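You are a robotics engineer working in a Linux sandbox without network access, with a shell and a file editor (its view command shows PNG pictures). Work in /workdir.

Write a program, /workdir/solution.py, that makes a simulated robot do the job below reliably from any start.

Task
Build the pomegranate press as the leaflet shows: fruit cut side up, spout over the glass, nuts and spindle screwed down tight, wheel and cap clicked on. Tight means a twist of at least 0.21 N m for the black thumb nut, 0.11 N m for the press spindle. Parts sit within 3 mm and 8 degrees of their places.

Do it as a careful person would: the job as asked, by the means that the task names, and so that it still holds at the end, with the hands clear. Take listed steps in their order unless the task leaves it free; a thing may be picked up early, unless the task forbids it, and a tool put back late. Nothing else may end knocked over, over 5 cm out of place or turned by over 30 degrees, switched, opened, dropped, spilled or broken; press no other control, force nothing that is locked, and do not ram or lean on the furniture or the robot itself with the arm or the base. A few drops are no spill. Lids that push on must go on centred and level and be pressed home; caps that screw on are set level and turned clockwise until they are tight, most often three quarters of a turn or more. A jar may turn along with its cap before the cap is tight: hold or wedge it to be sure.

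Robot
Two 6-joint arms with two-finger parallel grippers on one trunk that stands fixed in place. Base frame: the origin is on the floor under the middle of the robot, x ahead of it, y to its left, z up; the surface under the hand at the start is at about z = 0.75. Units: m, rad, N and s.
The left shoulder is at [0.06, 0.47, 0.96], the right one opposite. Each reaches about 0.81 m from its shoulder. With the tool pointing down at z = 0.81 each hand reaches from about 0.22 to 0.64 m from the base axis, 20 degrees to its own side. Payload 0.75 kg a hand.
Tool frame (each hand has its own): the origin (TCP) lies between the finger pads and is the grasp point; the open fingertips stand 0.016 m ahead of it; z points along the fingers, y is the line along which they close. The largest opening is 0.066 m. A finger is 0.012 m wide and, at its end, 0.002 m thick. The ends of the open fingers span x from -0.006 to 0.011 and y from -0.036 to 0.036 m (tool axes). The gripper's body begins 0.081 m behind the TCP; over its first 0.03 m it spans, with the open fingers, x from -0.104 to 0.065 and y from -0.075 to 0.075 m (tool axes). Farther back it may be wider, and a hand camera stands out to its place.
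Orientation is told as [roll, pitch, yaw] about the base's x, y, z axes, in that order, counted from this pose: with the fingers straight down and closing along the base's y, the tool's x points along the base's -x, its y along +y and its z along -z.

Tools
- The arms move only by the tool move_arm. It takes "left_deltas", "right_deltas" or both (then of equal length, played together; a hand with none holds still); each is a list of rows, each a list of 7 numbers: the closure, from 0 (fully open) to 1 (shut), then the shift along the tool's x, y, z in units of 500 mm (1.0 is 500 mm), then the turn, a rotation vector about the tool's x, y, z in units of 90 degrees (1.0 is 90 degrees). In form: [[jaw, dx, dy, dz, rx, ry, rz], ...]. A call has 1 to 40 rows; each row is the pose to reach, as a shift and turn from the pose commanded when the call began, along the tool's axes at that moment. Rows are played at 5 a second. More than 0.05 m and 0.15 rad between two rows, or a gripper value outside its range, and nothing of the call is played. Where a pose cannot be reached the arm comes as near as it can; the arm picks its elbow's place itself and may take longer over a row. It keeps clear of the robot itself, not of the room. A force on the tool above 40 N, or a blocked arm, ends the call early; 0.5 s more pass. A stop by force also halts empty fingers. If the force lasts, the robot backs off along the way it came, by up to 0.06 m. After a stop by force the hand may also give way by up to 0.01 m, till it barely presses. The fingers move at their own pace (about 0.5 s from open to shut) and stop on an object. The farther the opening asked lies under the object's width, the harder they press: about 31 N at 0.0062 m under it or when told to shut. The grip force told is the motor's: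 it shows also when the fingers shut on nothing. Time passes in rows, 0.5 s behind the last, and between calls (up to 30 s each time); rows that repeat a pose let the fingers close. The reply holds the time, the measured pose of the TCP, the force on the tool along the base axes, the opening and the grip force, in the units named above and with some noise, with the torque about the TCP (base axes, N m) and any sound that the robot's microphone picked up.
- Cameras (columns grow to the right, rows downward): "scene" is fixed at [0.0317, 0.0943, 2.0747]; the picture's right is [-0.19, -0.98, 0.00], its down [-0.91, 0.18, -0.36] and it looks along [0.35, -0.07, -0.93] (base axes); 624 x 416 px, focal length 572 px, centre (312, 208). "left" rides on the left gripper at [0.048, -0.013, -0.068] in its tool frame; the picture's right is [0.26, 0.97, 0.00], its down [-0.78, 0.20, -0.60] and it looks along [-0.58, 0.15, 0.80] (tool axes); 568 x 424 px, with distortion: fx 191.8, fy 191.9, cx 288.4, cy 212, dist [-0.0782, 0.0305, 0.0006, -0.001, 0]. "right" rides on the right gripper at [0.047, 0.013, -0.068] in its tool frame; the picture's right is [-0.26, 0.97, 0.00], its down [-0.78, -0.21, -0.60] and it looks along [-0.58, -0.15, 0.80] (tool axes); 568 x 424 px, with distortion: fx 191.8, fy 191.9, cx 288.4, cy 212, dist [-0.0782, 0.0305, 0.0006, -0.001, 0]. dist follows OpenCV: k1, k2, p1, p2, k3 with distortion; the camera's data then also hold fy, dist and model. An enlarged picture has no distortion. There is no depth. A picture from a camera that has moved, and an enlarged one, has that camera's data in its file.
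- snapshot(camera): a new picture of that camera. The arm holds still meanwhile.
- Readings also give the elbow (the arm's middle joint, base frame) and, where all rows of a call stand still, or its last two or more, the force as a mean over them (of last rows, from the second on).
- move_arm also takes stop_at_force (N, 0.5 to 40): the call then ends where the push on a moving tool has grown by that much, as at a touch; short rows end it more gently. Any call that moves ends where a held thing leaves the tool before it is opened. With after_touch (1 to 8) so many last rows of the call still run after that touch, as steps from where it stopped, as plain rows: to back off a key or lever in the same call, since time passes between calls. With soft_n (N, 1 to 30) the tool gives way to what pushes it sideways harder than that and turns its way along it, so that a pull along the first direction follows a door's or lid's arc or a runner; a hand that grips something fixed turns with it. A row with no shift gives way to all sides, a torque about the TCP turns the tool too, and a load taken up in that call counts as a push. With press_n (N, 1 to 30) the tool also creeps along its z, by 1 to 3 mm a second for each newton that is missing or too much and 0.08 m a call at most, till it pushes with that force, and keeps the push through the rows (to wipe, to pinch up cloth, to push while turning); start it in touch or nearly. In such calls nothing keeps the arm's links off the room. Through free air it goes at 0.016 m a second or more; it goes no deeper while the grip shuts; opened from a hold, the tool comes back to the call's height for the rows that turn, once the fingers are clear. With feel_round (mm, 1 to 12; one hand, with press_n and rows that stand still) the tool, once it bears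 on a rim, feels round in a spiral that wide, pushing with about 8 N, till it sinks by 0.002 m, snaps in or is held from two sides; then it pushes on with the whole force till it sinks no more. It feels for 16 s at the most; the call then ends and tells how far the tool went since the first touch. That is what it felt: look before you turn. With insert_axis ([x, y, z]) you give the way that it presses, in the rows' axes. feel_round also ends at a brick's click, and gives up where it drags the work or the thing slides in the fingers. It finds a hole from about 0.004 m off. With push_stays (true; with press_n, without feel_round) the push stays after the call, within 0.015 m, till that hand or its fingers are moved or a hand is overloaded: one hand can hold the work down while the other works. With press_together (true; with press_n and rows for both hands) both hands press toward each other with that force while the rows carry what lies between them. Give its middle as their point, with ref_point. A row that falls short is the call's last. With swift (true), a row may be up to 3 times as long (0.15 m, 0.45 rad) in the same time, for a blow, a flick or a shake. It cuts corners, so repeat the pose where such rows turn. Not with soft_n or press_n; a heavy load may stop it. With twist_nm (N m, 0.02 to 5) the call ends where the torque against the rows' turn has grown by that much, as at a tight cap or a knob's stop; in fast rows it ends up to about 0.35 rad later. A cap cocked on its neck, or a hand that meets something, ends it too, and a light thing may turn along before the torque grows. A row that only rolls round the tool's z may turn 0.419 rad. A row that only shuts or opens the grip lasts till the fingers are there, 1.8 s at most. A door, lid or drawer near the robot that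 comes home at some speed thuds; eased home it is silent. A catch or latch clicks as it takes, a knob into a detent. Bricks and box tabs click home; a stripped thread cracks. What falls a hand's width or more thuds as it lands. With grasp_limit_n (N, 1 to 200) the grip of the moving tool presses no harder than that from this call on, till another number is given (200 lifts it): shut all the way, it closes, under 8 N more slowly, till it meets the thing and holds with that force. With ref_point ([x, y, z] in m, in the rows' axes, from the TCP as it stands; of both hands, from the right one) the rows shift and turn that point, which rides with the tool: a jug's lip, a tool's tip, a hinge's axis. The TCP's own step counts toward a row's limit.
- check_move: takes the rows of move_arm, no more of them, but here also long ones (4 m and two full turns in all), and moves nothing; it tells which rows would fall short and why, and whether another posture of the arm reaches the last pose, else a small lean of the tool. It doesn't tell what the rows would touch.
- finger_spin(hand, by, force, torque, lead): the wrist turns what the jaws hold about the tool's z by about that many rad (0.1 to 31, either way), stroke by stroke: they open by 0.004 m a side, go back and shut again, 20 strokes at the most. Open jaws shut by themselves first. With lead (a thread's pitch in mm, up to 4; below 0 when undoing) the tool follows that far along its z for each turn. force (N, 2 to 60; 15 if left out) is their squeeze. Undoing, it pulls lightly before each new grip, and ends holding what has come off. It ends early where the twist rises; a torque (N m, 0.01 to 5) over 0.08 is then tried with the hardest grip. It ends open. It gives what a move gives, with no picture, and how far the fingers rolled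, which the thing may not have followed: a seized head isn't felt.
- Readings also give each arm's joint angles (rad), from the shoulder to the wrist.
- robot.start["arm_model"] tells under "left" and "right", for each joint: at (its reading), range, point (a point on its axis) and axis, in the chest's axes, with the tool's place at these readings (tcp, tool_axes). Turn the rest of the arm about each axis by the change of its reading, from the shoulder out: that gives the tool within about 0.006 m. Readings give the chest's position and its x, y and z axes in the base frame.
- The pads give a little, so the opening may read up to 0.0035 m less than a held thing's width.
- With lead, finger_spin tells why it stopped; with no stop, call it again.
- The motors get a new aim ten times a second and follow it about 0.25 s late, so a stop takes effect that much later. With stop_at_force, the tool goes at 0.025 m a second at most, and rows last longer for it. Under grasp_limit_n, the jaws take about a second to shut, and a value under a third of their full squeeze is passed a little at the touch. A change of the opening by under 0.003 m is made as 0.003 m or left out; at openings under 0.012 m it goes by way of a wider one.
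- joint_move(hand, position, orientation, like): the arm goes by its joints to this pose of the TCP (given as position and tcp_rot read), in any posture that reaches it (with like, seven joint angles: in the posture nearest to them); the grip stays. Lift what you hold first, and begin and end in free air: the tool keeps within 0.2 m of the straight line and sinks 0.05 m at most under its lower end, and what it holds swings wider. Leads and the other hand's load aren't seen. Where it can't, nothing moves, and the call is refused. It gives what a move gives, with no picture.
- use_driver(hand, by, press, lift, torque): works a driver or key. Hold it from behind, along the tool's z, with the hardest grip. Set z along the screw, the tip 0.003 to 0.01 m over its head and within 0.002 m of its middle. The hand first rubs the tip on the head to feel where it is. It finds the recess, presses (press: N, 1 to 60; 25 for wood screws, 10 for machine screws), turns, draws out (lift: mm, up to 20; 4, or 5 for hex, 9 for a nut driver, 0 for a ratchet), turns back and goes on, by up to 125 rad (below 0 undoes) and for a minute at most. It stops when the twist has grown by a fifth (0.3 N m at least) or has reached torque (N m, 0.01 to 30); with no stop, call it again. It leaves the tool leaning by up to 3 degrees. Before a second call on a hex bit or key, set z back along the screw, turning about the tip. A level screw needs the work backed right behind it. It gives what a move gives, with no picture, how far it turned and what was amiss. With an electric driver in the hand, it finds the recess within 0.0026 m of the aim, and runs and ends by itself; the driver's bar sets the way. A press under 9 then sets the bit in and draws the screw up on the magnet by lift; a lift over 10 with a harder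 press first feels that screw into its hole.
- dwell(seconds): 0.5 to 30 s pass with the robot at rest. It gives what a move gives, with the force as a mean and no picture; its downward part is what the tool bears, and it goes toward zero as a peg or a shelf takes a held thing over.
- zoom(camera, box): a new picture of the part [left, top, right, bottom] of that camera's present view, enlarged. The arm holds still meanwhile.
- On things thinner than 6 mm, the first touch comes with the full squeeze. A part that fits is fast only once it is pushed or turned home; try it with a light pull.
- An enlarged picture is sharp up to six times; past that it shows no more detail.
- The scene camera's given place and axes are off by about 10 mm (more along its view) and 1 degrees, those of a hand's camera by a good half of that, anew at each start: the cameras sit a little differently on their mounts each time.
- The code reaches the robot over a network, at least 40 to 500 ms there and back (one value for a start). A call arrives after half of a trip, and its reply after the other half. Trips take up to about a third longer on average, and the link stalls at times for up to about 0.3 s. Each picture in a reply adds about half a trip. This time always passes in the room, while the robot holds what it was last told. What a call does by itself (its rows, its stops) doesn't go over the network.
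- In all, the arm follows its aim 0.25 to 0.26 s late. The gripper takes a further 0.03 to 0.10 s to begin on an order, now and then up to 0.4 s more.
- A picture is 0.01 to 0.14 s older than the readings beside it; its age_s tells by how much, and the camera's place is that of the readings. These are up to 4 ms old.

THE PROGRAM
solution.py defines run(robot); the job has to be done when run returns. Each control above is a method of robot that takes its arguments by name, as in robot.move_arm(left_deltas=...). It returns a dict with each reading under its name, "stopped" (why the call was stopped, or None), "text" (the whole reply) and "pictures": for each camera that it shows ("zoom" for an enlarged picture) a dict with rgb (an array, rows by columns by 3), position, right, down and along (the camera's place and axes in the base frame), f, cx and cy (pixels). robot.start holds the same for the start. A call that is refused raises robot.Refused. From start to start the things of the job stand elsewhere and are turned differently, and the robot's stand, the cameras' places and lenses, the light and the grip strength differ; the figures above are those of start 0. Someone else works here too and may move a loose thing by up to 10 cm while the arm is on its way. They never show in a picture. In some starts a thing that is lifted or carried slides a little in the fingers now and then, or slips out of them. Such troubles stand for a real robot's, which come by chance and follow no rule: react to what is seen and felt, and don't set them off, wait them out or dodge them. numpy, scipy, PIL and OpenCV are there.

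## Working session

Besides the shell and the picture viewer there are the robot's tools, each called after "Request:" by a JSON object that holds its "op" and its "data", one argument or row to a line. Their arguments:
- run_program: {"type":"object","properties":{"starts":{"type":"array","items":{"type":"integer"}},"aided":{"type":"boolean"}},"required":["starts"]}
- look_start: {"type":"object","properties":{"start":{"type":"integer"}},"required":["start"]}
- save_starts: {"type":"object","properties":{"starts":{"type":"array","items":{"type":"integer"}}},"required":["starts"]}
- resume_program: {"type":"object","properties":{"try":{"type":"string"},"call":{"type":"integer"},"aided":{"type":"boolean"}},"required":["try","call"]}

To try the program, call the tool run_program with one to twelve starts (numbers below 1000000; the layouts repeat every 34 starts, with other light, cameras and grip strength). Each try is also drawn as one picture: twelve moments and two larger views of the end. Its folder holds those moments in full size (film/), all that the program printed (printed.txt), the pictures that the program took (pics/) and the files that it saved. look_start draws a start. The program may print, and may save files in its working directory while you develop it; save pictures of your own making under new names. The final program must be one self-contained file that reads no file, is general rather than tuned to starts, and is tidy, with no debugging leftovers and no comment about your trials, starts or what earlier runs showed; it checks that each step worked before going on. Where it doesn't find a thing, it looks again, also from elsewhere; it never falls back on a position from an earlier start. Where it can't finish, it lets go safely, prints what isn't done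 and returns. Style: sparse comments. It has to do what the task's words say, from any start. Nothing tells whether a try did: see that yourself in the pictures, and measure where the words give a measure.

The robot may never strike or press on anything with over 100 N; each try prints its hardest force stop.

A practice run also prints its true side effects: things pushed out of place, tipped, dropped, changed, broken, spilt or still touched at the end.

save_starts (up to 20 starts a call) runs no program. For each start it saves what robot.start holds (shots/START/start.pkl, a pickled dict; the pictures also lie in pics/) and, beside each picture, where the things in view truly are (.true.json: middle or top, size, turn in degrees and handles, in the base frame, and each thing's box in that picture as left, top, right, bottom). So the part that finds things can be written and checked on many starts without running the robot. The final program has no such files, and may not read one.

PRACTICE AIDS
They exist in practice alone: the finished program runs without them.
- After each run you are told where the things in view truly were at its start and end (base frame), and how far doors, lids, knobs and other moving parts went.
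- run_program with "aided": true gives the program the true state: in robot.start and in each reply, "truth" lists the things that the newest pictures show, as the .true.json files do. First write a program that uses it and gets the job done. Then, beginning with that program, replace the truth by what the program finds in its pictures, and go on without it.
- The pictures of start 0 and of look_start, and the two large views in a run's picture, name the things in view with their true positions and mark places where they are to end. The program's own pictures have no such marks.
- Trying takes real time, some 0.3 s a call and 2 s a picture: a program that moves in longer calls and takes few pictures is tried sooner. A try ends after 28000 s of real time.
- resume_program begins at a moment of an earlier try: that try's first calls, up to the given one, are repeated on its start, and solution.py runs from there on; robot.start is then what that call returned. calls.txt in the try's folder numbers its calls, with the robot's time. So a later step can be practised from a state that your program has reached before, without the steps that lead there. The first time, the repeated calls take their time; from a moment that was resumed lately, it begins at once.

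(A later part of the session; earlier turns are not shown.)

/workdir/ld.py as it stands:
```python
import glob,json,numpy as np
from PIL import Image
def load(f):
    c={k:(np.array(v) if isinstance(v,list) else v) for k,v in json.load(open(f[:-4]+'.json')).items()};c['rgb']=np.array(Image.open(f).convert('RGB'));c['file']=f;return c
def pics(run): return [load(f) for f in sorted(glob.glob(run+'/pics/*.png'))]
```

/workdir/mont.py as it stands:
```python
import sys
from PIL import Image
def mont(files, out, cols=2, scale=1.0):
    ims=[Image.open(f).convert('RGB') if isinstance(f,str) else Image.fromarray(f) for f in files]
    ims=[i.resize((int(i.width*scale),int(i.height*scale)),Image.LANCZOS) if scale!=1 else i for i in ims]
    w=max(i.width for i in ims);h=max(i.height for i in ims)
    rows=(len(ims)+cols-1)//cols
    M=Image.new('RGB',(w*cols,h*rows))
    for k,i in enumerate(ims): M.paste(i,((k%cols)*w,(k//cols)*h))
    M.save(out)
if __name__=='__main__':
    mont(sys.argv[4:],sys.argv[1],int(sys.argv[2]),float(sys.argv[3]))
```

```bash
cd /workdir && cat src/c_models.py src/d_vision.py
```

```text
# ---------------------------------------------------------------- the things

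def rounded_plate(x, y, z, fillet):
    levels = ((0, fillet), (0.3 * fillet, 0.3 * fillet), (fillet, 0))
    solids = [Hull([corner for a, b in levels for corner in itertools.product(
        (x[0] + a, x[1] - a), (y[0] + a, y[1] - a), (z[0] + b, z[1] - b))], sharp=False)]
    for (low, high), across, axis in ((x, y, 0), (y, x, 1)):
        profile = [(0, low + fillet), (fillet, low + fillet), (fillet, high - fillet), (0, high - fillet)]
        for side, level in itertools.product((across[0] + fillet, across[1] - fillet), (z[0] + fillet, z[1] - fillet)):
            at, R = ((0, side, level), ry(90 * DEG)) if axis == 0 else ((side, 0, level), rx(-90 * DEG))
            solids.append(Lathe(profile, at, R, faint=range(4)))
    return solids


def fingers(opening, pad=0.0):
    """Both fingers in the tool's frame; with a pad they are enlarged, to mask what they hide."""
    half, solids = opening / MM / 2, []
    for side in (-1, 1):
        tip = [(x, side * (half + y), 15.5 + pad) for x in (-1.6 - pad, 8.4 + pad) for y in (-pad, 1.8 + pad)]
        foot = [(x, side * (half + y), -40) for x in (-22 - pad, 18.9 + pad) for y in (5.5 - pad, 26.4 + pad)]
        solids.append(Hull(tip + foot))
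        solids.append(box((-30, 27), (side * (half + 5), side * (half + 28)), (-62, -40), sharp=False))
    return Shape(*solids)


ROD_X, RING_Y = 72.1, -83.4
TAB = np.array([(x, y, z) for x, z in ((46.8, 72), (51.6, 72), (51.6, 79), (49.6, 79), (46.8, 76)) for y in (-6, 6)])
BASE = Shape(
    *rounded_plate((-94.9, 94.9), (-112.8, 55.4), (3.2, 15.8), 3.9),
    Lathe([(0, 15.8), (35.9, 15.8), (27.9, 23.9), (27.9, 66), (52, 66), (52, 72), (0, 72)]),
    Lathe([(21.3, 15.8), (24.8, 15.8), (24.8, 19.9), (21.3, 19.9)], (0, RING_Y, 0)),
    *[Lathe([(0, 15.8), (3.9, 15.8), (3.9, 191), (2.8, 192.2), (0, 192.2)], (x, 0, 0)) for x in (-ROD_X, ROD_X)],
    *[Hull(TAB @ rz(a * DEG).T) for a in (45, 135, 225, 315)])
RACK = Shape(box((-99.7, 99.7), (-51.8, 51.8), (0, 9.8)),
             Lathe([(6.8, 10), (13, 10), (13, 33.4), (12.4, 34), (6.8, 34)], (55.3, 0.4, 0), faint=(0,)))
RACK_SEATS = {"washer": [(-60, -28, 18), (0, -28, 18)], "column": [(-75, 25.5, 10), (-20, 25.5, 10)]}


def post(radius, low, high, x=0.0, y=0.0, wall=0.0):
    """An obstacle is a row of: middle, half sizes, corner radius, wall (0 if solid), bottom and top."""
    return np.array([x, y, 0, 0, radius, wall, low, high]) * MM


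def block(x, y, low, high):
    return np.array([np.mean(x), np.mean(y), (x[1] - x[0]) / 2, (y[1] - y[0]) / 2, 0, 0, low, high]) * MM


class Kind:
    """What a thing looks like, the room it takes and where it is gripped; lengths in mm.

    It is gripped `width` wide at the height `at`, on its axis or, by a wall, `aside` from it.
    `symmetry` is the turn after which it looks the same, 0 for a round thing.
    """

    def __init__(self, shape, room, width=0, at=0, aside=0, spare=9, force=200, symmetry=0):
        self.shape, self.room, self.force, self.symmetry = shape, np.array(room), force, symmetry
        self.width, self.at, self.aside = width * MM, at * MM, aside * MM
        self.open = min(width + 2 * spare, 66) * MM
        self.top = self.room[:, 7].max()
        self.radius = (norm(np.abs(self.room[:, :2]) + self.room[:, 2:4]) + self.room[:, 4]).max()
        ring = np.array([heading(a) for a in np.arange(12) * math.tau / 12])[:, :2]
        skin = []
        for x, y, hx, hy, r, _, low, high in self.room:
            plan = [(u, v) for u in np.linspace(-hx, hx, 2 + int(hx * 150)) for v in np.linspace(-hy, hy, 2 + int(hy * 150))]
            for z in np.linspace(low, high, 2 + int((high - low) * 60)):
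                skin += [(x + u, y + v, z) for u, v in (ring * r if r else plan)]
        self.skin = np.array(skin)


def turned(profile, clear=False, **options):
    return Shape(Lathe(profile, **options), clear=clear)


KINDS = {
    "base": Kind(BASE, [block((-95, 95), (-113, 56), 0, 16), post(52, 16, 79), post(25, 16, 20, y=RING_Y),
                        post(5, 16, 192, -ROD_X), post(5, 16, 192, ROD_X)], symmetry=math.tau),
    "rack": Kind(RACK, [block((-100, 100), (-52, 52), 0, 10), post(13, 10, 34, 55.3),
                        *[post(5, 10, 21, x, y) for x, y, _ in RACK_SEATS["washer"]],
                        *[post(4, 10, 50, x, y) for x, y, _ in RACK_SEATS["column"]]], symmetry=math.tau),
    "glass": Kind(turned([(0, 0), (20, 0), (19.85, 41.3), (19, 42), (18.2, 41.3), (17, 7.3), (0, 7.3)], clear=True),
                  [post(20, 0, 42)], 40, 31, force=15),
    "strainer": Kind(turned([(0, 0), (14, 0), (16.5, 12), (24.5, 12), (24.5, 15.3), (24.6, 21.4), (24, 22), (22, 22),
                             (21.4, 21.5), (21.4, 17), (16.7, 16), (16.2, 15.3), (15.6, 13.1), (13.1, 0.5), (0, 0.5)],
                            faint=(1, 2, 9), rough=(1,)),
                     [post(16.5, 0, 12), post(24.6, 12, 22)], 49, 18, force=20),
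    "pan": Kind(Shape(Lathe([(0, 0), (45.5, 0), (46, 2.5), (46, 19.4), (45.5, 20), (43.6, 20), (43.1, 19.4), (43.1, 4),
                             (4.1, 4), (4.1, 8.6), (2.4, 10.1), (0, 10.1)], faint=(1, 7)),
                      box((-7.85, -5.6), (-80, -45.5), (4.7, 12)), box((5.6, 7.85), (-80, -45.5), (4.7, 12)),
                      box((-7.85, 7.85), (-80, -45.5), (3.1, 4.7))),
                [post(46, 0, 4), post(46, 0, 20, wall=3), post(4, 4, 10), block((-8, 8), (-80, -46), 3, 12)],
                3, 12, aside=44.5, spare=7, symmetry=math.tau),
    "disc": Kind(turned([(5, 0), (29, 0.5), (29, 8.5), (28.5, 9), (5.5, 9), (5, 8.5)]), [post(29, 0, 9)], 58, 7.5),
    "fruit": Kind(turned([(0, 0), (14, 0), (21, 4.2), (25.8, 10.7), (28, 18), (28.1, 26.2), (0, 26.2)], faint=(1, 2, 3, 4)),
                  [post(22, 0, 8), post(28, 8, 27)], 56, 22, force=6),
    "basket": Kind(turned([(30.5, 0.3), (34, 0.4), (34, 49.4), (33.45, 50), (31, 50), (30.5, 49.4)]),
                   [post(34, 0, 50, wall=3.5)], 3.5, 44, aside=32.25, spare=7),
    "plate": Kind(turned([(0, 0), (29, 0.2), (29, 4.9), (28.1, 6), (9, 6), (9, 29.1), (8, 30), (0, 30)]),
                  [post(29, 0, 6), post(9, 6, 30)], 18, 20),
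    "column": Kind(turned([(4.4, 0), (9.5, 0.5), (9.5, 139.3), (8.9, 140), (5.1, 140), (4.35, 139.2)], faint=(0,)),
                   [post(9.5, 0, 140)], 19, 120),
    "crossbar": Kind(Shape(box((-88, 88), (-13.85, 13.85), (0.2, 13.8)),
                           *[Lathe([(0, 13.8), (4.6, 13.8), (4.6, 13.81), (0, 13.81)], (x, 0, 0), faint=(1,)) for x in (-ROD_X, ROD_X)],
                           Lathe([(6.45, 13.8), (13, 13.8), (13, 25.4), (12.4, 26), (7.05, 26), (6.45, 25.4)], faint=(0,))),
                     [block((-88, 88), (-14, 14), 0, 14), post(13, 14, 26)], 26, 21.5, symmetry=math.pi),
    "washer": Kind(turned([(4.55, 0), (12, 0.45), (12, 3.4), (11.5, 4), (5.1, 4), (4.55, 3.4)], faint=(0,)),
                   [post(12, 0, 4)], 24, 4.5, spare=6),
    "nut": Kind(turned([(4.3, 0), (9, 0), (9, 5.3), (16, 5.3), (16, 15.4), (15.4, 16), (4.9, 16), (4.3, 15.4)], faint=(0, 2)),
                [post(9, 0, 5), post(16.3, 5, 16)], 32, 11),
    "spindle": Kind(turned([(0, 0), (3.8, 0), (5.4, 3), (5.4, 42), (13, 42), (13, 58), (4, 58), (4, 64), (3, 65), (0, 65)],
                           faint=(2, 3), rough=(2,)),
                    [post(6, 0, 42), post(13, 42, 58), post(4, 58, 65)], 26, 50),
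    "wheel": Kind(turned([(0, 0), (9, 0), (9, 5), (29.1, 5), (29.1, 12.9), (27.1, 15), (23, 15), (21, 13), (5, 13), (5, 18.8),
                          (4, 20), (0, 20)], faint=(1, 2)),
                  [post(9, 0, 5), post(29.2, 5, 15), post(5, 15, 20)], 58, 10.5),
    "cap": Kind(turned([(0, 0), (10.1, 0.3), (10.2, 11.5), (7.25, 14.5), (0, 14.5)]), [post(10.3, 0, 15)], 20, 8),
}


class Thing:
    def __init__(self, name):
        self.name, self.kind = name, KINDS[name]
        self.T = None
        self.seat = None

    def obstacles(self, T=None):
        """The thing's obstacle rows in the room, each followed by the cosine and sine of its turn."""
        T, rows = self.T if T is None else T, []
        for x, y, hx, hy, r, wall, low, high in self.kind.room:
            ends, yaw = apply(T, [(x, y, low), (x, y, high)]), yaw_of(T)
            if tilt_of(T) > 8 * DEG:
                run = ends[1] - ends[0]
                girth = r + math.hypot(hx, hy)
                slope = girth * math.sin(tilt_of(T))
                hx, hy, r, wall, yaw = norm(run[:2]) / 2 + girth * abs(T[2, 2]), girth, 0, 0, math.atan2(run[1], run[0])
                ends[:, 2] = ends[:, 2].min() - slope, ends[:, 2].max() + slope
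            rows.append([*ends.mean(0)[:2], hx, hy, r, wall, *ends[:, 2], math.cos(yaw), math.sin(yaw)])
        return np.array(rows)


# ---------------------------------------------------------------- fitting shapes to pictures

class View:
    """An undistorted picture, the pose of its camera and the colour gradients in it."""

    def __init__(self, picture, T):
        self.rgb, self.T, self.f = np.asarray(picture["rgb"])[..., :3], T, picture["f"]
        self.centre = np.array([picture["cx"], picture["cy"]]) - 0.5
        self.size = np.array(self.rgb.shape[1::-1])
        self.smooth = cv2.GaussianBlur(self.rgb.astype(np.float32), (0, 0), 1.0)
        self.gx, self.gy = gradients(self.smooth)
        self.grain = max(1.0, 2.5 * float(np.median(np.sqrt((self.gx ** 2 + self.gy ** 2).sum(2)))))
        self.maps = {}

    @property
    def eye(self):
        return self.T[:3, 3]

    def pixels(self, points):
        local = apply(inv(self.T), points)
        return local[..., :2] / np.maximum(local[..., 2:], 1e-3) * self.f + self.centre

    def ray(self, pixel):
        return unit(self.T[:3, :3] @ np.r_[(pixel - self.centre) / self.f, 1])

    def inside(self, pixels, margin=3):
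        return ((pixels >= margin) & (pixels < self.size - 1 - margin)).all(-1)

    def linearise(self, points, tangents):
        """Pixels, edge normals, and how far each edge moves along its normal when its point moves."""
        local = apply(inv(self.T), points)
        slope = local[:, :2] / local[:, 2:]
        along = tangents @ self.T[:3, :3]
        along = unit(along[:, :2] - slope * along[:, 2:])
        normals = np.c_[-along[:, 1], along[:, 0]]
        gain = np.c_[normals, -(normals * slope).sum(1)] * self.f / local[:, 2:]
        return slope * self.f + self.centre, normals, gain @ self.T[:3, :3].T

    def nearest_edges(self, pixels, normals, width):
        """Distance along each normal to the likeliest edge, and how well that edge supports the point."""
        steps = np.arange(-int(2.5 * width) - 2, int(2.5 * width) + 3)
        along = np.c_[normals[:, 1], -normals[:, 0]]
        gx = gy = 0
        for slide in (-2, 0, 2):
            at = ((pixels + slide * along)[:, None] + steps[:, None] * normals[:, None]).astype(np.float32)
            gx = gx + cv2.remap(self.gx, at, None, cv2.INTER_LINEAR) / 3
            gy = gy + cv2.remap(self.gy, at, None, cv2.INTER_LINEAR) / 3
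        nx, ny = normals[:, 0, None, None], normals[:, 1, None, None]
        across, askew = norm(gx * nx + gy * ny), norm(gx * ny - gy * nx)[:, 1:-1]
        before, peak, after = across[:, :-2], across[:, 1:-1], across[:, 2:]
        place = steps[1:-1] + np.clip(0.5 * (after - before) / np.maximum(2 * peak - before - after, 1e-6), -1, 1)
        support = peak ** 2 / (peak ** 2 + self.grain ** 2 + (3 * askew) ** 2) * ((peak >= before) & (peak > after))
        support *= np.exp(-0.5 * (place / width) ** 2)
        best = np.arange(len(pixels)), support.argmax(1)
        return place[best], support[best]

    def edge_maps(self, shrink):
        """For each of twelve directions, how much each pixel of the shrunk picture lies on such an edge."""
        if shrink not in self.maps:
            small = cv2.resize(self.smooth, None, fx=1 / shrink, fy=1 / shrink, interpolation=cv2.INTER_AREA)
            self.maps[shrink] = oriented_edges(small)
        return self.maps[shrink]


def gradients(image):
    return cv2.Sobel(image, cv2.CV_32F, 1, 0, scale=0.125), cv2.Sobel(image, cv2.CV_32F, 0, 1, scale=0.125)


def oriented_edges(image):
    gx, gy = gradients(image)
    xx, yy, xy = (gx * gx).sum(2), (gy * gy).sum(2), (gx * gy).sum(2)
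    grain = max(1.0, 9 * float(np.median(xx + yy)))
    maps = []
    for a in np.arange(12) * math.pi / 12:
        c, s = math.cos(a), math.sin(a)
        across = np.maximum(c * c * xx + s * s * yy + 2 * c * s * xy, 0)
        crest = across / (cv2.dilate(across, np.ones((3, 3))) + 1e-6)
        strength = across / (across + grain + 6 * np.maximum(xx + yy - across, 0)) * np.sqrt(crest)
        maps.append(strength - 0.6 * cv2.blur(strength, (9, 9)))
    return maps


def outline(view, shape, T, blockers=(), spacing=7.0, margin=3):
    """The points of a shape's edges that the view shows, and their tangents, in the shape's frame."""
    eye = apply(inv(T), view.eye)
    depth = max((apply(T, shape.middle) - view.eye) @ view.T[:3, 2], 0.04)
    points, tangents = shape.edges(eye, spacing * depth / view.f)
    outer = apply(T, points)
    keep = view.inside(view.pixels(outer), margin) & ((outer - view.eye) @ view.T[:3, 2] > 0.02)
    keep &= np.abs((unit(points - eye) * tangents).sum(1)) < 0.96
    points, tangents = points[keep], tangents[keep]
    for other, pose in [(shape, T), *blockers]:
        keep = ~other.hides(apply(inv(pose) @ T, points), apply(inv(pose), view.eye))
        points, tangents = points[keep], tangents[keep]
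    return points, tangents


class Fit:
    """A pose, the share of its outline found in the pictures, and what the pictures tell about it."""

    def __init__(self, T, score=0.0, count=0, info=np.zeros((6, 6)), pull=np.zeros(6), surprise=0.0):
        self.T, self.score, self.count, self.info, self.pull, self.surprise = T, score, count, info, pull, surprise

    @property
    def merit(self):
        return self.score - 0.002 * self.surprise


def refine(sights, shape, prior, doubt, T, widths=(4, 3, 2, 2, 1.3, 1, 1)):
    """Pulls a shape's pose onto the edges in the sights, which are pairs of a view and what may block it."""
    u = np.linalg.lstsq(doubt, offset(prior, T), rcond=1e-6)[0]
    for k, width in enumerate(widths):
        T = nudged(prior, doubt @ u)
        if k % 4 == 0:
            outlines = [outline(view, shape, T, blockers) for view, blockers in sights]
        info, pull, supports = np.zeros((6, 6)), np.zeros(6), []
        for (view, _), (points, tangents) in zip(sights, outlines):
            if len(points) < 8:
                continue
            outer = apply(T, points)
            pixels, normals, gain = view.linearise(outer, tangents @ T[:3, :3].T)
            gap, support = view.nearest_edges(pixels, normals, width)
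            J = np.c_[gain, np.cross(outer - T[:3, 3], gain)]
            weight = support / max(1.0, support.sum() / 40) / (0.7 * width) ** 2
            info += J.T @ (J * weight[:, None])
            pull += J.T @ (gap * weight)
            supports.append(support)
        if not supports:
            return Fit(T)
        step = np.linalg.solve(doubt.T @ info @ doubt + np.eye(len(u)), doubt.T @ pull - u)
        u = u + step
    supports = np.concatenate(supports)
    return Fit(nudged(prior, doubt @ u), supports.mean(), len(supports), info, pull - info @ doubt @ step, u @ u)


def guesses(view, blockers, shape, prior, doubt, count):
    """Slides the outline over the picture, for a spread of poses, and returns the poses that match best."""
    points, tangents = outline(view, shape, prior, blockers, 10)
    if len(points) < 8:
        return []
    outer = apply(prior, points)
    base = view.pixels(outer)
    flow = np.stack([view.pixels(apply(nudged(prior, d * 0.01), points)) - base for d in doubt.T], -1) * 100
    slide = flow.mean(0)
    warp = (flow - slide).reshape(-1, flow.shape[2])
    _, sizes, modes = np.linalg.svd(warp / math.sqrt(len(points)), full_matrices=False)
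    reach = 3 * norm(slide).max()
    shrink = int(np.clip(max(reach / 25, sizes[0] / 2), 2, 4))
    span = int(min(reach, 260) / shrink) + 2
    maps = [cv2.copyMakeBorder(m, *[2 * span] * 4, cv2.BORDER_CONSTANT, value=0.1) for m in view.edge_maps(shrink)]
    counts = np.minimum((2.2 * sizes[:3] / (1.3 * shrink)).astype(int), (6, 2, 1)[:len(sizes)])
    grid = np.stack(np.mgrid[-span:span + 1, -span:span + 1][::-1], -1) * shrink
    steer = slide.T @ np.linalg.inv(slide @ slide.T + np.eye(2))
    found = []
    for index in itertools.product(*[range(-n, n + 1) for n in counts]):
        u = (np.array(index) * 2.2 / (counts + 0.5)) @ modes[:len(counts)]
        u = u - steer @ (slide @ u)
        T = nudged(prior, doubt @ u)
        pixels, normals, _ = view.linearise(apply(T, points), tangents @ T[:3, :3].T)
        pixels = np.clip(pixels, -shrink * (span - 1), view.size + shrink * (span - 3))
        bins = np.round(np.arctan2(normals[:, 1], normals[:, 0]) / math.pi * 12).astype(int) % 12
        total = np.zeros(grid.shape[:2], np.float32)
        for (x, y), b in zip(np.round((pixels + 0.5) / shrink - 0.5).astype(int) + span, bins):
            total += maps[b][y:y + 2 * span + 1, x:x + 2 * span + 1]
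        trials = u + grid @ steer.T
        total = total / len(points) - 0.002 * (trials ** 2).sum(-1)
        peaks = np.argwhere(total == maximum_filter(total, 5))
        for y, x in peaks[np.argsort(-total[tuple(peaks.T)])[:count]]:
            found.append((total[y, x], nudged(prior, doubt @ trials[y, x])))
    return [T for _, T in sorted(found, key=lambda item: -item[0])[:count]]


def locate(sights, shape, prior, doubt, count=4):
    """Finds a shape near its prior pose; doubt is the square root of that pose's covariance."""
    starts = [prior] + [T for view, blockers in sights for T in guesses(view, blockers, shape, prior, doubt, count)]
    best = max((refine(sights, shape, prior, doubt, T) for T in starts), key=lambda fit: fit.merit)
    return refine(sights, shape, prior, doubt, best.T, (1.5, 1, 1))
```

```bash
cd /workdir && cat src/e_arm.py src/f_plan.py dev.py
```

```text
# ---------------------------------------------------------------- arms

TOOL_LENGTH = 0.1997
UPPER_ARM, FOREARM = np.array([0.06, 0.0, 0.3]), 0.3
JOINT_LOW = np.array([-3.0, -1.78, 0.1, -3.0, -1.8, -3.0])
JOINT_HIGH = np.array([3.0, 1.2, 3.05, 3.0, 2.16, 3.0])
DEAD_BAND = np.array([2.0, 10.0, 7.0, 2.0, 2.5, 1.5]) * 1e-3
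FULL_OPENING = 0.066
DOWN = np.diag([-1.0, 1.0, -1.0])


def camera_pose(picture):
    u, _, v = np.linalg.svd(np.stack([picture["right"], picture["down"], picture["along"]], 1))
    return frame(picture["position"], u @ v)


class Chain:
    """The geometry of one arm, with the errors of its joint readings and of its camera's mount."""

    def __init__(self, side, start):
        self.side, self.sign = side, 1 if side == "right" else -1
        self.shoulder = np.array([0.06, -0.47 * self.sign, 0.96])
        self.nominal_mount = inv(self.read_pose(start)) @ camera_pose(start["pictures"][side])
        self.guess = np.r_[np.zeros(7), -3e-3, np.zeros(8)]
        self.errors = self.guess.copy()
        self.doubt = np.diag(np.r_[np.array([25, 15, 20, 45, 35, 35, 0.5, 3, 7, 5]) * 1e-3, np.zeros(6)])
        self.doubt[10:, 10:] = spread([4, 4, 10], 0.5, self.nominal_mount[:3, :3])

    def read_pose(self, reply):
        turn = Rotation.from_euler("xyz", reply[self.side + "_tcp_rot"]).as_matrix()
        return frame(reply[self.side + "_position"], turn @ DOWN)

    def links(self, q):
        """The tool's pose, and a point on each joint's axis and that axis."""
        s = self.sign
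        waist = rz(s * q[0])
        upper = waist @ ry(q[1])
        fore = upper @ ry(q[2])
        roll = fore @ rz(s * q[3])
        pitch = roll @ ry(q[4])
        elbow = self.shoulder + upper @ UPPER_ARM
        wrist = elbow + fore[:, 2] * FOREARM
        points = np.array([self.shoulder, self.shoulder, elbow, wrist, wrist, wrist])
        axes = np.array([s * UP, waist[:, 1], waist[:, 1], s * fore[:, 2], roll[:, 1], s * pitch[:, 2]])
        return frame(wrist + pitch[:, 2] * TOOL_LENGTH, pitch @ rz(s * q[5])), points, axes

    def joints(self, T, near=None):
        w = T[:3, 3] - T[:3, 2] * TOOL_LENGTH - self.shoulder
        upper, crank = norm(UPPER_ARM), math.atan2(UPPER_ARM[0], UPPER_ARM[2])
        cosine = (w @ w - upper ** 2 - FOREARM ** 2) / (2 * upper * FOREARM)
        if abs(cosine) > 1:
            return None
        bend, azimuth = math.acos(cosine), math.atan2(w[1], w[0])
        lift = math.atan2(math.hypot(w[0], w[1]), w[2]) - math.atan2(FOREARM * math.sin(bend), upper + FOREARM * cosine)
        M = (rz(azimuth) @ ry(lift + bend)).T @ T[:3, :3]
        roll, spin = math.atan2(M[1, 2], M[0, 2]), math.atan2(M[2, 1], -M[2, 0])
        pitch = math.acos(min(1.0, max(-1.0, M[2, 2])))
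        if abs(wrap(roll - (0 if near is None else self.sign * near[3]))) > (2.2 if near is None else math.pi / 2):
            roll, pitch, spin = wrap(roll + math.pi), -pitch, wrap(spin + math.pi)
        return np.array([self.sign * azimuth, lift - crank, bend + crank, self.sign * roll, pitch, self.sign * spin])

    def loads(self, q):
        """The torque of the arm's own weight on the four joints that sag."""
        T, points, axes = self.links(q)
        masses = np.array([0.35 * points[1] + 0.65 * points[2], (points[2] + points[3]) / 2,
                           points[3] + 0.07 * T[:3, 2] - 0.015 * T[:3, 0]])
        borne = np.array([[0.8, 0.8, 0.9], [0, 0.8, 0.9], [0, 0, 0.9], [0, 0, 0.9]])
        arms = borne @ masses - borne.sum(1)[:, None] * points[1:5]
        return 9.81 * (arms[:, 0] * axes[1:5, 1] - arms[:, 1] * axes[1:5, 0])

    def misreading(self, q):
        error = self.errors[:6].copy()
        error[1:5] += self.errors[6:10] * self.loads(q)
        return error

    @property
    def mount(self):
        return nudged(self.nominal_mount, self.errors[10:])

    def tool(self, q):
        """Where the tool truly is at these joint readings."""
        return self.links(q + self.misreading(q))[0]

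    def readings(self, T, near=None):
        """The joint readings that put the tool truly at T, or None beyond reach."""
        q = self.joints(T, near)
        if q is None:
            return None
        q = q - self.misreading(q - self.errors[:6])
        bent = q[2] > math.atan2(UPPER_ARM[0], UPPER_ARM[2]) + 0.1
        return q if bent and (q > JOINT_LOW).all() and (q < JOINT_HIGH).all() else None

    def camera(self, q):
        """The camera's true pose, and how it moves with each of the errors."""
        T, points, axes = self.links(q + self.misreading(q))
        C = T @ self.mount
        J = np.r_[np.cross(axes, C[:3, 3] - points).T, axes.T]
        return C, np.c_[J, J[:, 1:5] * self.loads(q), np.kron(np.eye(2), T[:3, :3])]


class FixedCamera:
    def __init__(self, picture):
        self.nominal = camera_pose(picture)
        self.guess, self.errors = np.zeros(6), np.zeros(6)
        self.doubt = spread([10, 10, 25], 1.0, self.nominal[:3, :3])

    def camera(self, _):
        return nudged(self.nominal, self.errors), np.eye(6)


class Calibration:
    """Fits the errors of both arms and all three cameras to sightings of the base and of the fingers."""

    def __init__(self, devices):
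        self.devices, self.sightings, self.places = devices, [], []
        ends = np.cumsum([len(d.guess) for d in devices])
        self.slots = {d: slice(end - len(d.guess), end) for d, end in zip(devices, ends)}
        self.size = ends[-1]
        self.covariance = None

    def new_place(self, T):
        self.places.append(frame([*T[:2, 3], TABLE], rz(yaw_of(T))))
        self.solve()

    def chain_of(self, device, q, place):
        """The camera's pose, the target's pose, and how the target as seen strays from it with each unknown."""
        C, motion = device.camera(q)
        J = np.zeros((6, self.size + 6 * len(self.places)))
        if place is None:
            target, motion = C @ inv(device.mount), motion * (np.arange(motion.shape[1]) >= 10)
        else:
            target = self.places[place]
            J[:, self.size + 6 * place:self.size + 6 * place + 6] = -np.eye(6)
        J[:, self.slots[device]] = lever(C[:3, 3], target[:3, 3]) @ motion
        return C, target, J

    def doubt(self, device, q, place):
        C, target, J = self.chain_of(device, q, place)
        slack = lever(C[:3, 3], target[:3, 3]) @ spread(0.5, 0.15)
        return root(J @ self.covariance @ J.T + slack @ slack.T)

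    def add(self, device, q, place, view, fit):
        M = lever(view.eye, fit.T[:3, 3])
        floor = M @ (spread(0.25, 0.05) if place is not None else spread(0.15, 0.1))
        if isinstance(device, FixedCamera):
            floor = spread(0.3, 0.05)
        info = fit.info @ np.linalg.inv(np.eye(6) + floor @ floor.T @ fit.info)
        weight = root((info + info.T) / 2).T @ np.kron(np.eye(2), view.T[:3, :3])
        self.sightings.append((device, q, place, inv(view.T) @ fit.T, weight))
        self.solve()

    def solve(self):
        n = self.size + 6 * len(self.places)
        level = 1 / np.array([0.1, 0.1, 0.7 * MM, 0.03 * DEG, 0.03 * DEG, 0.5]) ** 2
        for step in range(6):
            H, g = np.zeros((n, n)), np.zeros(n)
            for device, slot in self.slots.items():
                H[slot, slot] = np.linalg.inv(device.doubt @ device.doubt.T)
                g[slot] = H[slot, slot] @ (device.guess - device.errors)
            for k, T in enumerate(self.places):
                slot = slice(self.size + 6 * k, self.size + 6 * k + 6)
                H[slot, slot] = np.diag(level)
                g[slot] = level * offset(T, frame([*T[:2, 3], TABLE], rz(yaw_of(T))))
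            self.misfits = []
            for device, q, place, seen, weight in self.sightings:
                C, target, J = self.chain_of(device, q, place)
                W = weight @ np.kron(np.eye(2), C[:3, :3].T)
                r, J = W @ offset(target, C @ seen), W @ J
                trust = 1 / (1 + r @ r / 25) if step > 1 else 1.0
                H += trust * J.T @ J
                g -= trust * J.T @ r
                self.misfits.append(norm(r))
            self.covariance = np.linalg.inv(H)
            change = self.covariance @ g
            for device, slot in self.slots.items():
                device.errors = device.errors + change[slot]
            self.places = [nudged(T, d) for T, d in zip(self.places, change[self.size:].reshape(-1, 6))]


class Dropped(Trouble):
    """The held thing left the fingers."""


class Arm(Chain):
    """Moves one arm by wanted joint readings, leading each joint by the dead band of its friction."""

    def __init__(self, robot, side):
        super().__init__(side, robot.start)
        self.robot, self.lens = robot, robot.start["pictures"][side]
        self.lag, self.jaw = np.zeros(6), 0.0
        self.held = self.grip = None
        self.read(robot.start)

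    def read(self, reply):
        near = np.delete(np.array(reply[self.side + "_joint angles"], float), 2)
        q = self.joints(self.read_pose(reply), near)
        self.q = near if q is None or np.abs(q - near).max() > 0.1 else q
        self.opening = reply[self.side + "_grip_width"]
        self.force = np.array(reply[self.side + "_contact_force"])
        self.reply = reply

    @property
    def T(self):
        return self.tool(self.q)

    def rows(self, path, lead=True):
        """The rows that take the arm through these joint readings, and the joint aim that they end on."""
        origin = inv(self.links(self.q + self.lag)[0])
        play, last, rows = np.clip(self.lag, -DEAD_BAND, DEAD_BAND), self.q, []
        for q in path:
            play = play + (DEAD_BAND * np.sign(q - last) - play) * np.minimum(1, np.abs(q - last) / 1.5e-3)
            T, last = origin @ self.links(q + play * lead)[0], q
            rows.append([self.jaw, *(T[:3, 3] / 0.5), *(rotvec(T[:3, :3]) / (math.pi / 2))])
        return rows, last + play * lead

    def took(self, reply, aim=None, free=True):
        self.read(reply)
        self.lag = np.zeros(6) if aim is None or reply["stopped"] else aim - self.q
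        if free:
            self.lag = np.clip(self.lag, -DEAD_BAND, DEAD_BAND)
        if self.held and self.opening < self.held.kind.width - max(6 * MM, 0.2 * self.held.kind.width) or self.lost(reply):
            raise Dropped(f"the {self.held.name} left the fingers")

    def lost(self, reply):
        return self.held is not None and any(word in str(reply["stopped"]) for word in ("left", "slip", "lost", "drop"))

    def play(self, path, free=True, lead=True, **options):
        while path:
            turn = np.cumsum(norm(np.diff([self.q] + path, axis=0)))
            count = max(1, min(40, int((turn < 2.2).sum())))
            rows, aim = self.rows(path[:count], lead)
            path = path[count:]
            self.took(self.robot.move_arm(**{self.side + "_deltas": rows}, **options), aim, free)
            if self.reply["stopped"]:
                if free and "stop_at_force" not in options:
                    raise Trouble(f"the {self.side} arm was stopped: {self.reply['stopped']}")
                return

    def paced(self, legs, speed):
        """One joint reading per row along the legs, easing in and out of each."""
        path = []
        for leg in legs:
            poses = [self.links(q)[0] for q in leg]
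            moves = np.array([offset(A, B) for A, B in zip(poses, poses[1:])])
            cost = np.max([norm(moves[:, :3]) / speed, norm(moves[:, 3:]) / 0.1, np.abs(np.diff(leg, axis=0)).max(1) / 0.14], 0)
            marks = np.r_[0, np.cumsum(cost + 1e-9)]
            if marks[-1] < 0.01:
                continue
            count = int(marks[-1] + 2.0)
            strides = np.minimum(1, 0.4 * np.minimum(np.arange(count) + 1, count - np.arange(count)))
            while strides.sum() < marks[-1]:
                strides = np.insert(strides, count // 2, 1)
            stops = np.cumsum(strides) / strides.sum() * marks[-1]
            path += list(np.array([np.interp(stops, marks, joint) for joint in np.transpose(leg)]).T)
        return path

    def follow(self, legs, speed=0.034, **options):
        path = self.paced(legs, speed)
        if path:
            self.play(path + path[-1:], **options)

    def leg(self, q, B, turns=0):
        """Joint readings from q to the pose B, the wrist going straight and the tool turning about the vertical."""
        A = self.tool(q)
        swing = yaw_of(B @ inv(A)) + turns * math.tau
        lean = rotvec(rz(-swing) @ B[:3, :3] @ A[:3, :3].T)
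        start, end = (T[:3, 3] - T[:3, 2] * TOOL_LENGTH for T in (A, B))
        count = int(max(norm(end - start) / 0.012, (abs(swing) + norm(lean)) / 0.07)) + 1
        path = [q]
        for s in np.arange(1, count + 1) / count:
            R = rz(s * swing) @ rot(s * lean) @ A[:3, :3]
            q = self.readings(frame(start + s * (end - start) + R[:, 2] * TOOL_LENGTH, R), q)
            if q is None or np.abs(q - path[-1]).max() > 0.45:
                return None
            path.append(q)
        return path

    def line(self, T, speed=0.02, **options):
        leg = self.leg(self.q, T)
        if leg is None:
            raise Trouble(f"the {self.side} arm cannot go there")
        self.follow([leg], speed, **options)

    def stray(self, T, point):
        """What is left to go to T, told at a point that rides with the tool."""
        now = self.T
        return np.r_[apply(T, point) - apply(now, point), rotvec(T[:3, :3] @ now[:3, :3].T)]

    def settle(self, T, point=(0, 0, 0.01), within=0.4 * MM, rise=0.0, slack=1.0 * MM, tries=8):
        """Closes in on T in small steps, coming down from `rise` above it, till the point is in place."""
        for step in range(tries):
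            gap = self.stray(T, point)
            if norm(gap[:2]) < within and abs(gap[2]) < slack and norm(gap[3:]) < 0.6 * DEG:
                break
            if gap[2] < -slack:
                gap[2] = min(gap[2] + max(0.0, rise - (step + 1) * 2 * MM), 0)
            elif gap[2] < slack:
                gap[2] = -0.3 * MM
            gap[3:] *= 0.6
            now = self.T
            q = self.readings(nudged(now, lever(apply(now, point), now[:3, 3]) @ gap), self.q)
            if q is None:
                break
            self.play([q, q])
        log(f"settle {step} {np.round(self.stray(T, point) / np.repeat([MM, DEG], 3), 1)}")  #DBG
        return norm(self.stray(T, point)[:2])

    def set_jaw(self, opening, force=None):
        self.jaw = float(np.clip(1 - opening / FULL_OPENING, 0, 1))
        options = {} if force is None else {"grasp_limit_n": force}
        self.read(self.robot.move_arm(**{self.side + "_deltas": [[self.jaw, 0, 0, 0, 0, 0, 0]] * 2}, **options))

    def look(self, points, margin=1.15):
        """An enlarged picture of the hand's camera that takes in these points."""
        lens, size = self.lens, np.array(self.lens["rgb"].shape[1::-1])
        local = apply(inv(self.camera(self.q)[0]), points)
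        slope = np.clip(local[:, :2] / np.maximum(local[:, 2:], 0.02), -1.3, 1.3)
        r2 = np.minimum((slope ** 2).sum(1, keepdims=True), 1.5)
        pixels = slope * (1 + lens["dist"][0] * r2 + lens["dist"][1] * r2 ** 2) * lens["f"] + (lens["cx"], lens["cy"])
        share = np.clip((np.ptp(pixels, axis=0) * margin / size).max(), 1 / 6, 0.75)
        corner = np.clip((pixels.min(0) + pixels.max(0) - share * size) / 2, 0, (1 - share) * size)
        window = [int(v) for v in (*corner, *(corner + share * size))]
        for _ in range(3):
            before = self.links(self.q)[0]
            reply = self.robot.zoom(camera=self.side, box=window)
            picture = reply["pictures"]["zoom"]
            seen = camera_pose(picture) @ inv(self.nominal_mount)
            q = self.joints(seen, self.q)
            self.q = self.q if q is None else q
            if norm(offset(before, seen)[:3]) < 0.5 * MM:
                break
        return View(picture, self.camera(self.q)[0])

    def blockers(self):
        return [(fingers(self.opening, 1.5), self.T)]


# ---------------------------------------------------------------- keeping clear

def distances(points, obstacles):
    """Signed distance from each point to the nearest obstacle or to the table."""
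    x, y, hx, hy, r, wall, low, high, c, s = obstacles.T
    dx, dy, z = points[:, :1] - x, points[:, 1:2] - y, points[:, 2:]
    u, v = np.abs(c * dx + s * dy) - hx, np.abs(c * dy - s * dx) - hy
    side = np.hypot(np.maximum(u, 0), np.maximum(v, 0)) + np.minimum(np.maximum(u, v), 0) - r
    side = np.where(wall > 0, np.abs(side + wall / 2) - wall / 2, side)
    over = np.maximum(low - z, z - high)
    gap = np.hypot(np.maximum(side, 0), np.maximum(over, 0)) + np.minimum(np.maximum(side, over), 0)
    return np.minimum(gap.min(1, initial=1.0), points[:, 2] - TABLE)


def finger_skin():
    points = []
    for z in (15.5, 11, 6, 0, -7, -15, -23, -31, -40, -50, -60):
        s = (15.5 - max(z, -40)) / 55.5
        low, high = (-1.6 - 20.4 * s, 8.4 + 10.5 * s) if z > -45 else (-29, 26)
        points += [(x, y, z) for x in np.linspace(low, high, 3 + 2 * (z < -10)) for y in (5.5 * s, 1.8 + 24.6 * s)]
    return np.array(points) * MM


def hand_balls():
    """Balls (middle and radius) that fill the gripper's body, its camera and its housing, with a margin."""
    balls = [(x, y, -96, 21) for x in (-10, 10) for y in np.linspace(-60, 60, 7)]
    balls += [(x, y, z, 20) for x, z in ((32, -85), (52, -76)) for y in (-14, 14)]
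    balls += [(x, y, z, 22) for x, z in ((-35, -122), (-60, -127), (-88, -116), (-82, -135)) for y in (-10, 10)]
    balls += [(0, 0, z, 42) for z in (-125, -150, -175, -200)]
    return np.array(balls) * MM


FINGER_SKIN, HAND_BALLS = finger_skin(), hand_balls()


def clearance(arm, q, obstacles, opening, load=None, exempt=None):
    """How near the fingers, the held thing's points or the arm come to the obstacles.

    The fingers are not checked against the `exempt` obstacles, which they are meant to touch.
    """
    T, joints, _ = arm.links(q + arm.misreading(q))
    tips = np.vstack([(FINGER_SKIN + (0, opening / 2, 0)) * (1, side, 1) for side in (-1, 1)])
    tips = apply(T, tips if load is None else np.vstack([tips, load]))
    limb = joints[3] + np.linspace(0.1, 1, 8)[:, None] * (joints[2] - joints[3])
    bulk = np.vstack([apply(T, HAND_BALLS[:, :3]), limb])
    everything = obstacles if exempt is None else np.vstack([obstacles, exempt])
    return min(distances(tips, obstacles).min(), (distances(bulk, everything) - np.r_[HAND_BALLS[:, 3], [0.04] * 8]).min())


def lifted(arm, q, height):
    """The leg that raises the tool to a height, drawing it in toward the shoulder where it must."""
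    T = arm.tool(q)
    inward = unit((arm.shoulder - T[:3, 3] + T[:3, 2] * TOOL_LENGTH) * (1, 1, 0))
    for pull in (0, 0.01, 0.025, 0.05, 0.09):
        leg = arm.leg(q, shifted(T, UP * max(height - T[2, 3], 0) + inward * pull))
        if leg is not None:
            return leg, pull > 0
    return None, False


def route(arm, start, goal, obstacles, opening, load=None, gap=0.012):
    """Legs from one set of joint readings to another: up no higher than needed, across, and down."""
    ends = [arm.tool(q) for q in (start, goal)]
    floor = [clearance(arm, q, obstacles, opening, load) for q in (start, goal)]

    def clear(leg, least):
        return all(clearance(arm, q, obstacles, opening, load) >= least for q in leg[::-1])

    low, high = sorted(T[2, 3] for T in ends)
    for height in [low] + list(np.arange(high, 1.2, 0.02)):
        (up, _), (down, _) = lifted(arm, start, height), lifted(arm, goal, height)
        if up is None or down is None:
            break
        options = [arm.leg(up[-1], arm.tool(down[-1]), turns) for turns in (0, 1, -1)]
        options = [leg for leg in options if leg is not None and np.abs(leg[-1] - down[-1]).max() < 0.05]
        if load is None:
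            options.append(list(np.linspace(up[-1], down[-1], 2 + int(np.abs(up[-1] - down[-1]).max() / 0.03))))
        least = [min(f - 1.5 * MM, 4 * MM) for f in floor]
        for across in options:
            if clear(across, gap) and clear(up, least[0]) and clear(down, least[1]):
                return [up, across, down[::-1]]
    return None
import glob,os,sys,json,pickle
sys.path.insert(0,'/workdir')
for _f in sorted(glob.glob('/workdir/src/*.py')): exec(compile(open(_f).read(),_f,'exec'))
from PIL import Image
from mont import mont
from ld import load as loadpic
def truth(n): return json.load(open(f'/workdir/shots/{n}/pics/000_scene.true.json'))['things']
def campose(c):
    u,_,v=np.linalg.svd(np.stack([c['right'],c['down'],c['along']],1));return frame(c['position'],u@v)
def draw(view,items,blockers=(),img=None,spacing=5,flip=False):
    img=view.rgb.copy() if img is None else img
    for (shape,T),col in zip(items,itertools.cycle([(0,255,0),(0,255,255),(255,0,255),(255,255,0),(80,80,255)])):
        p,_=outline(view,shape,T,blockers,spacing)
        for u in np.round(view.pixels(apply(T,p))).astype(int): img[u[1],u[0]]=col
    return img[::-1,::-1].copy() if flip else img
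```

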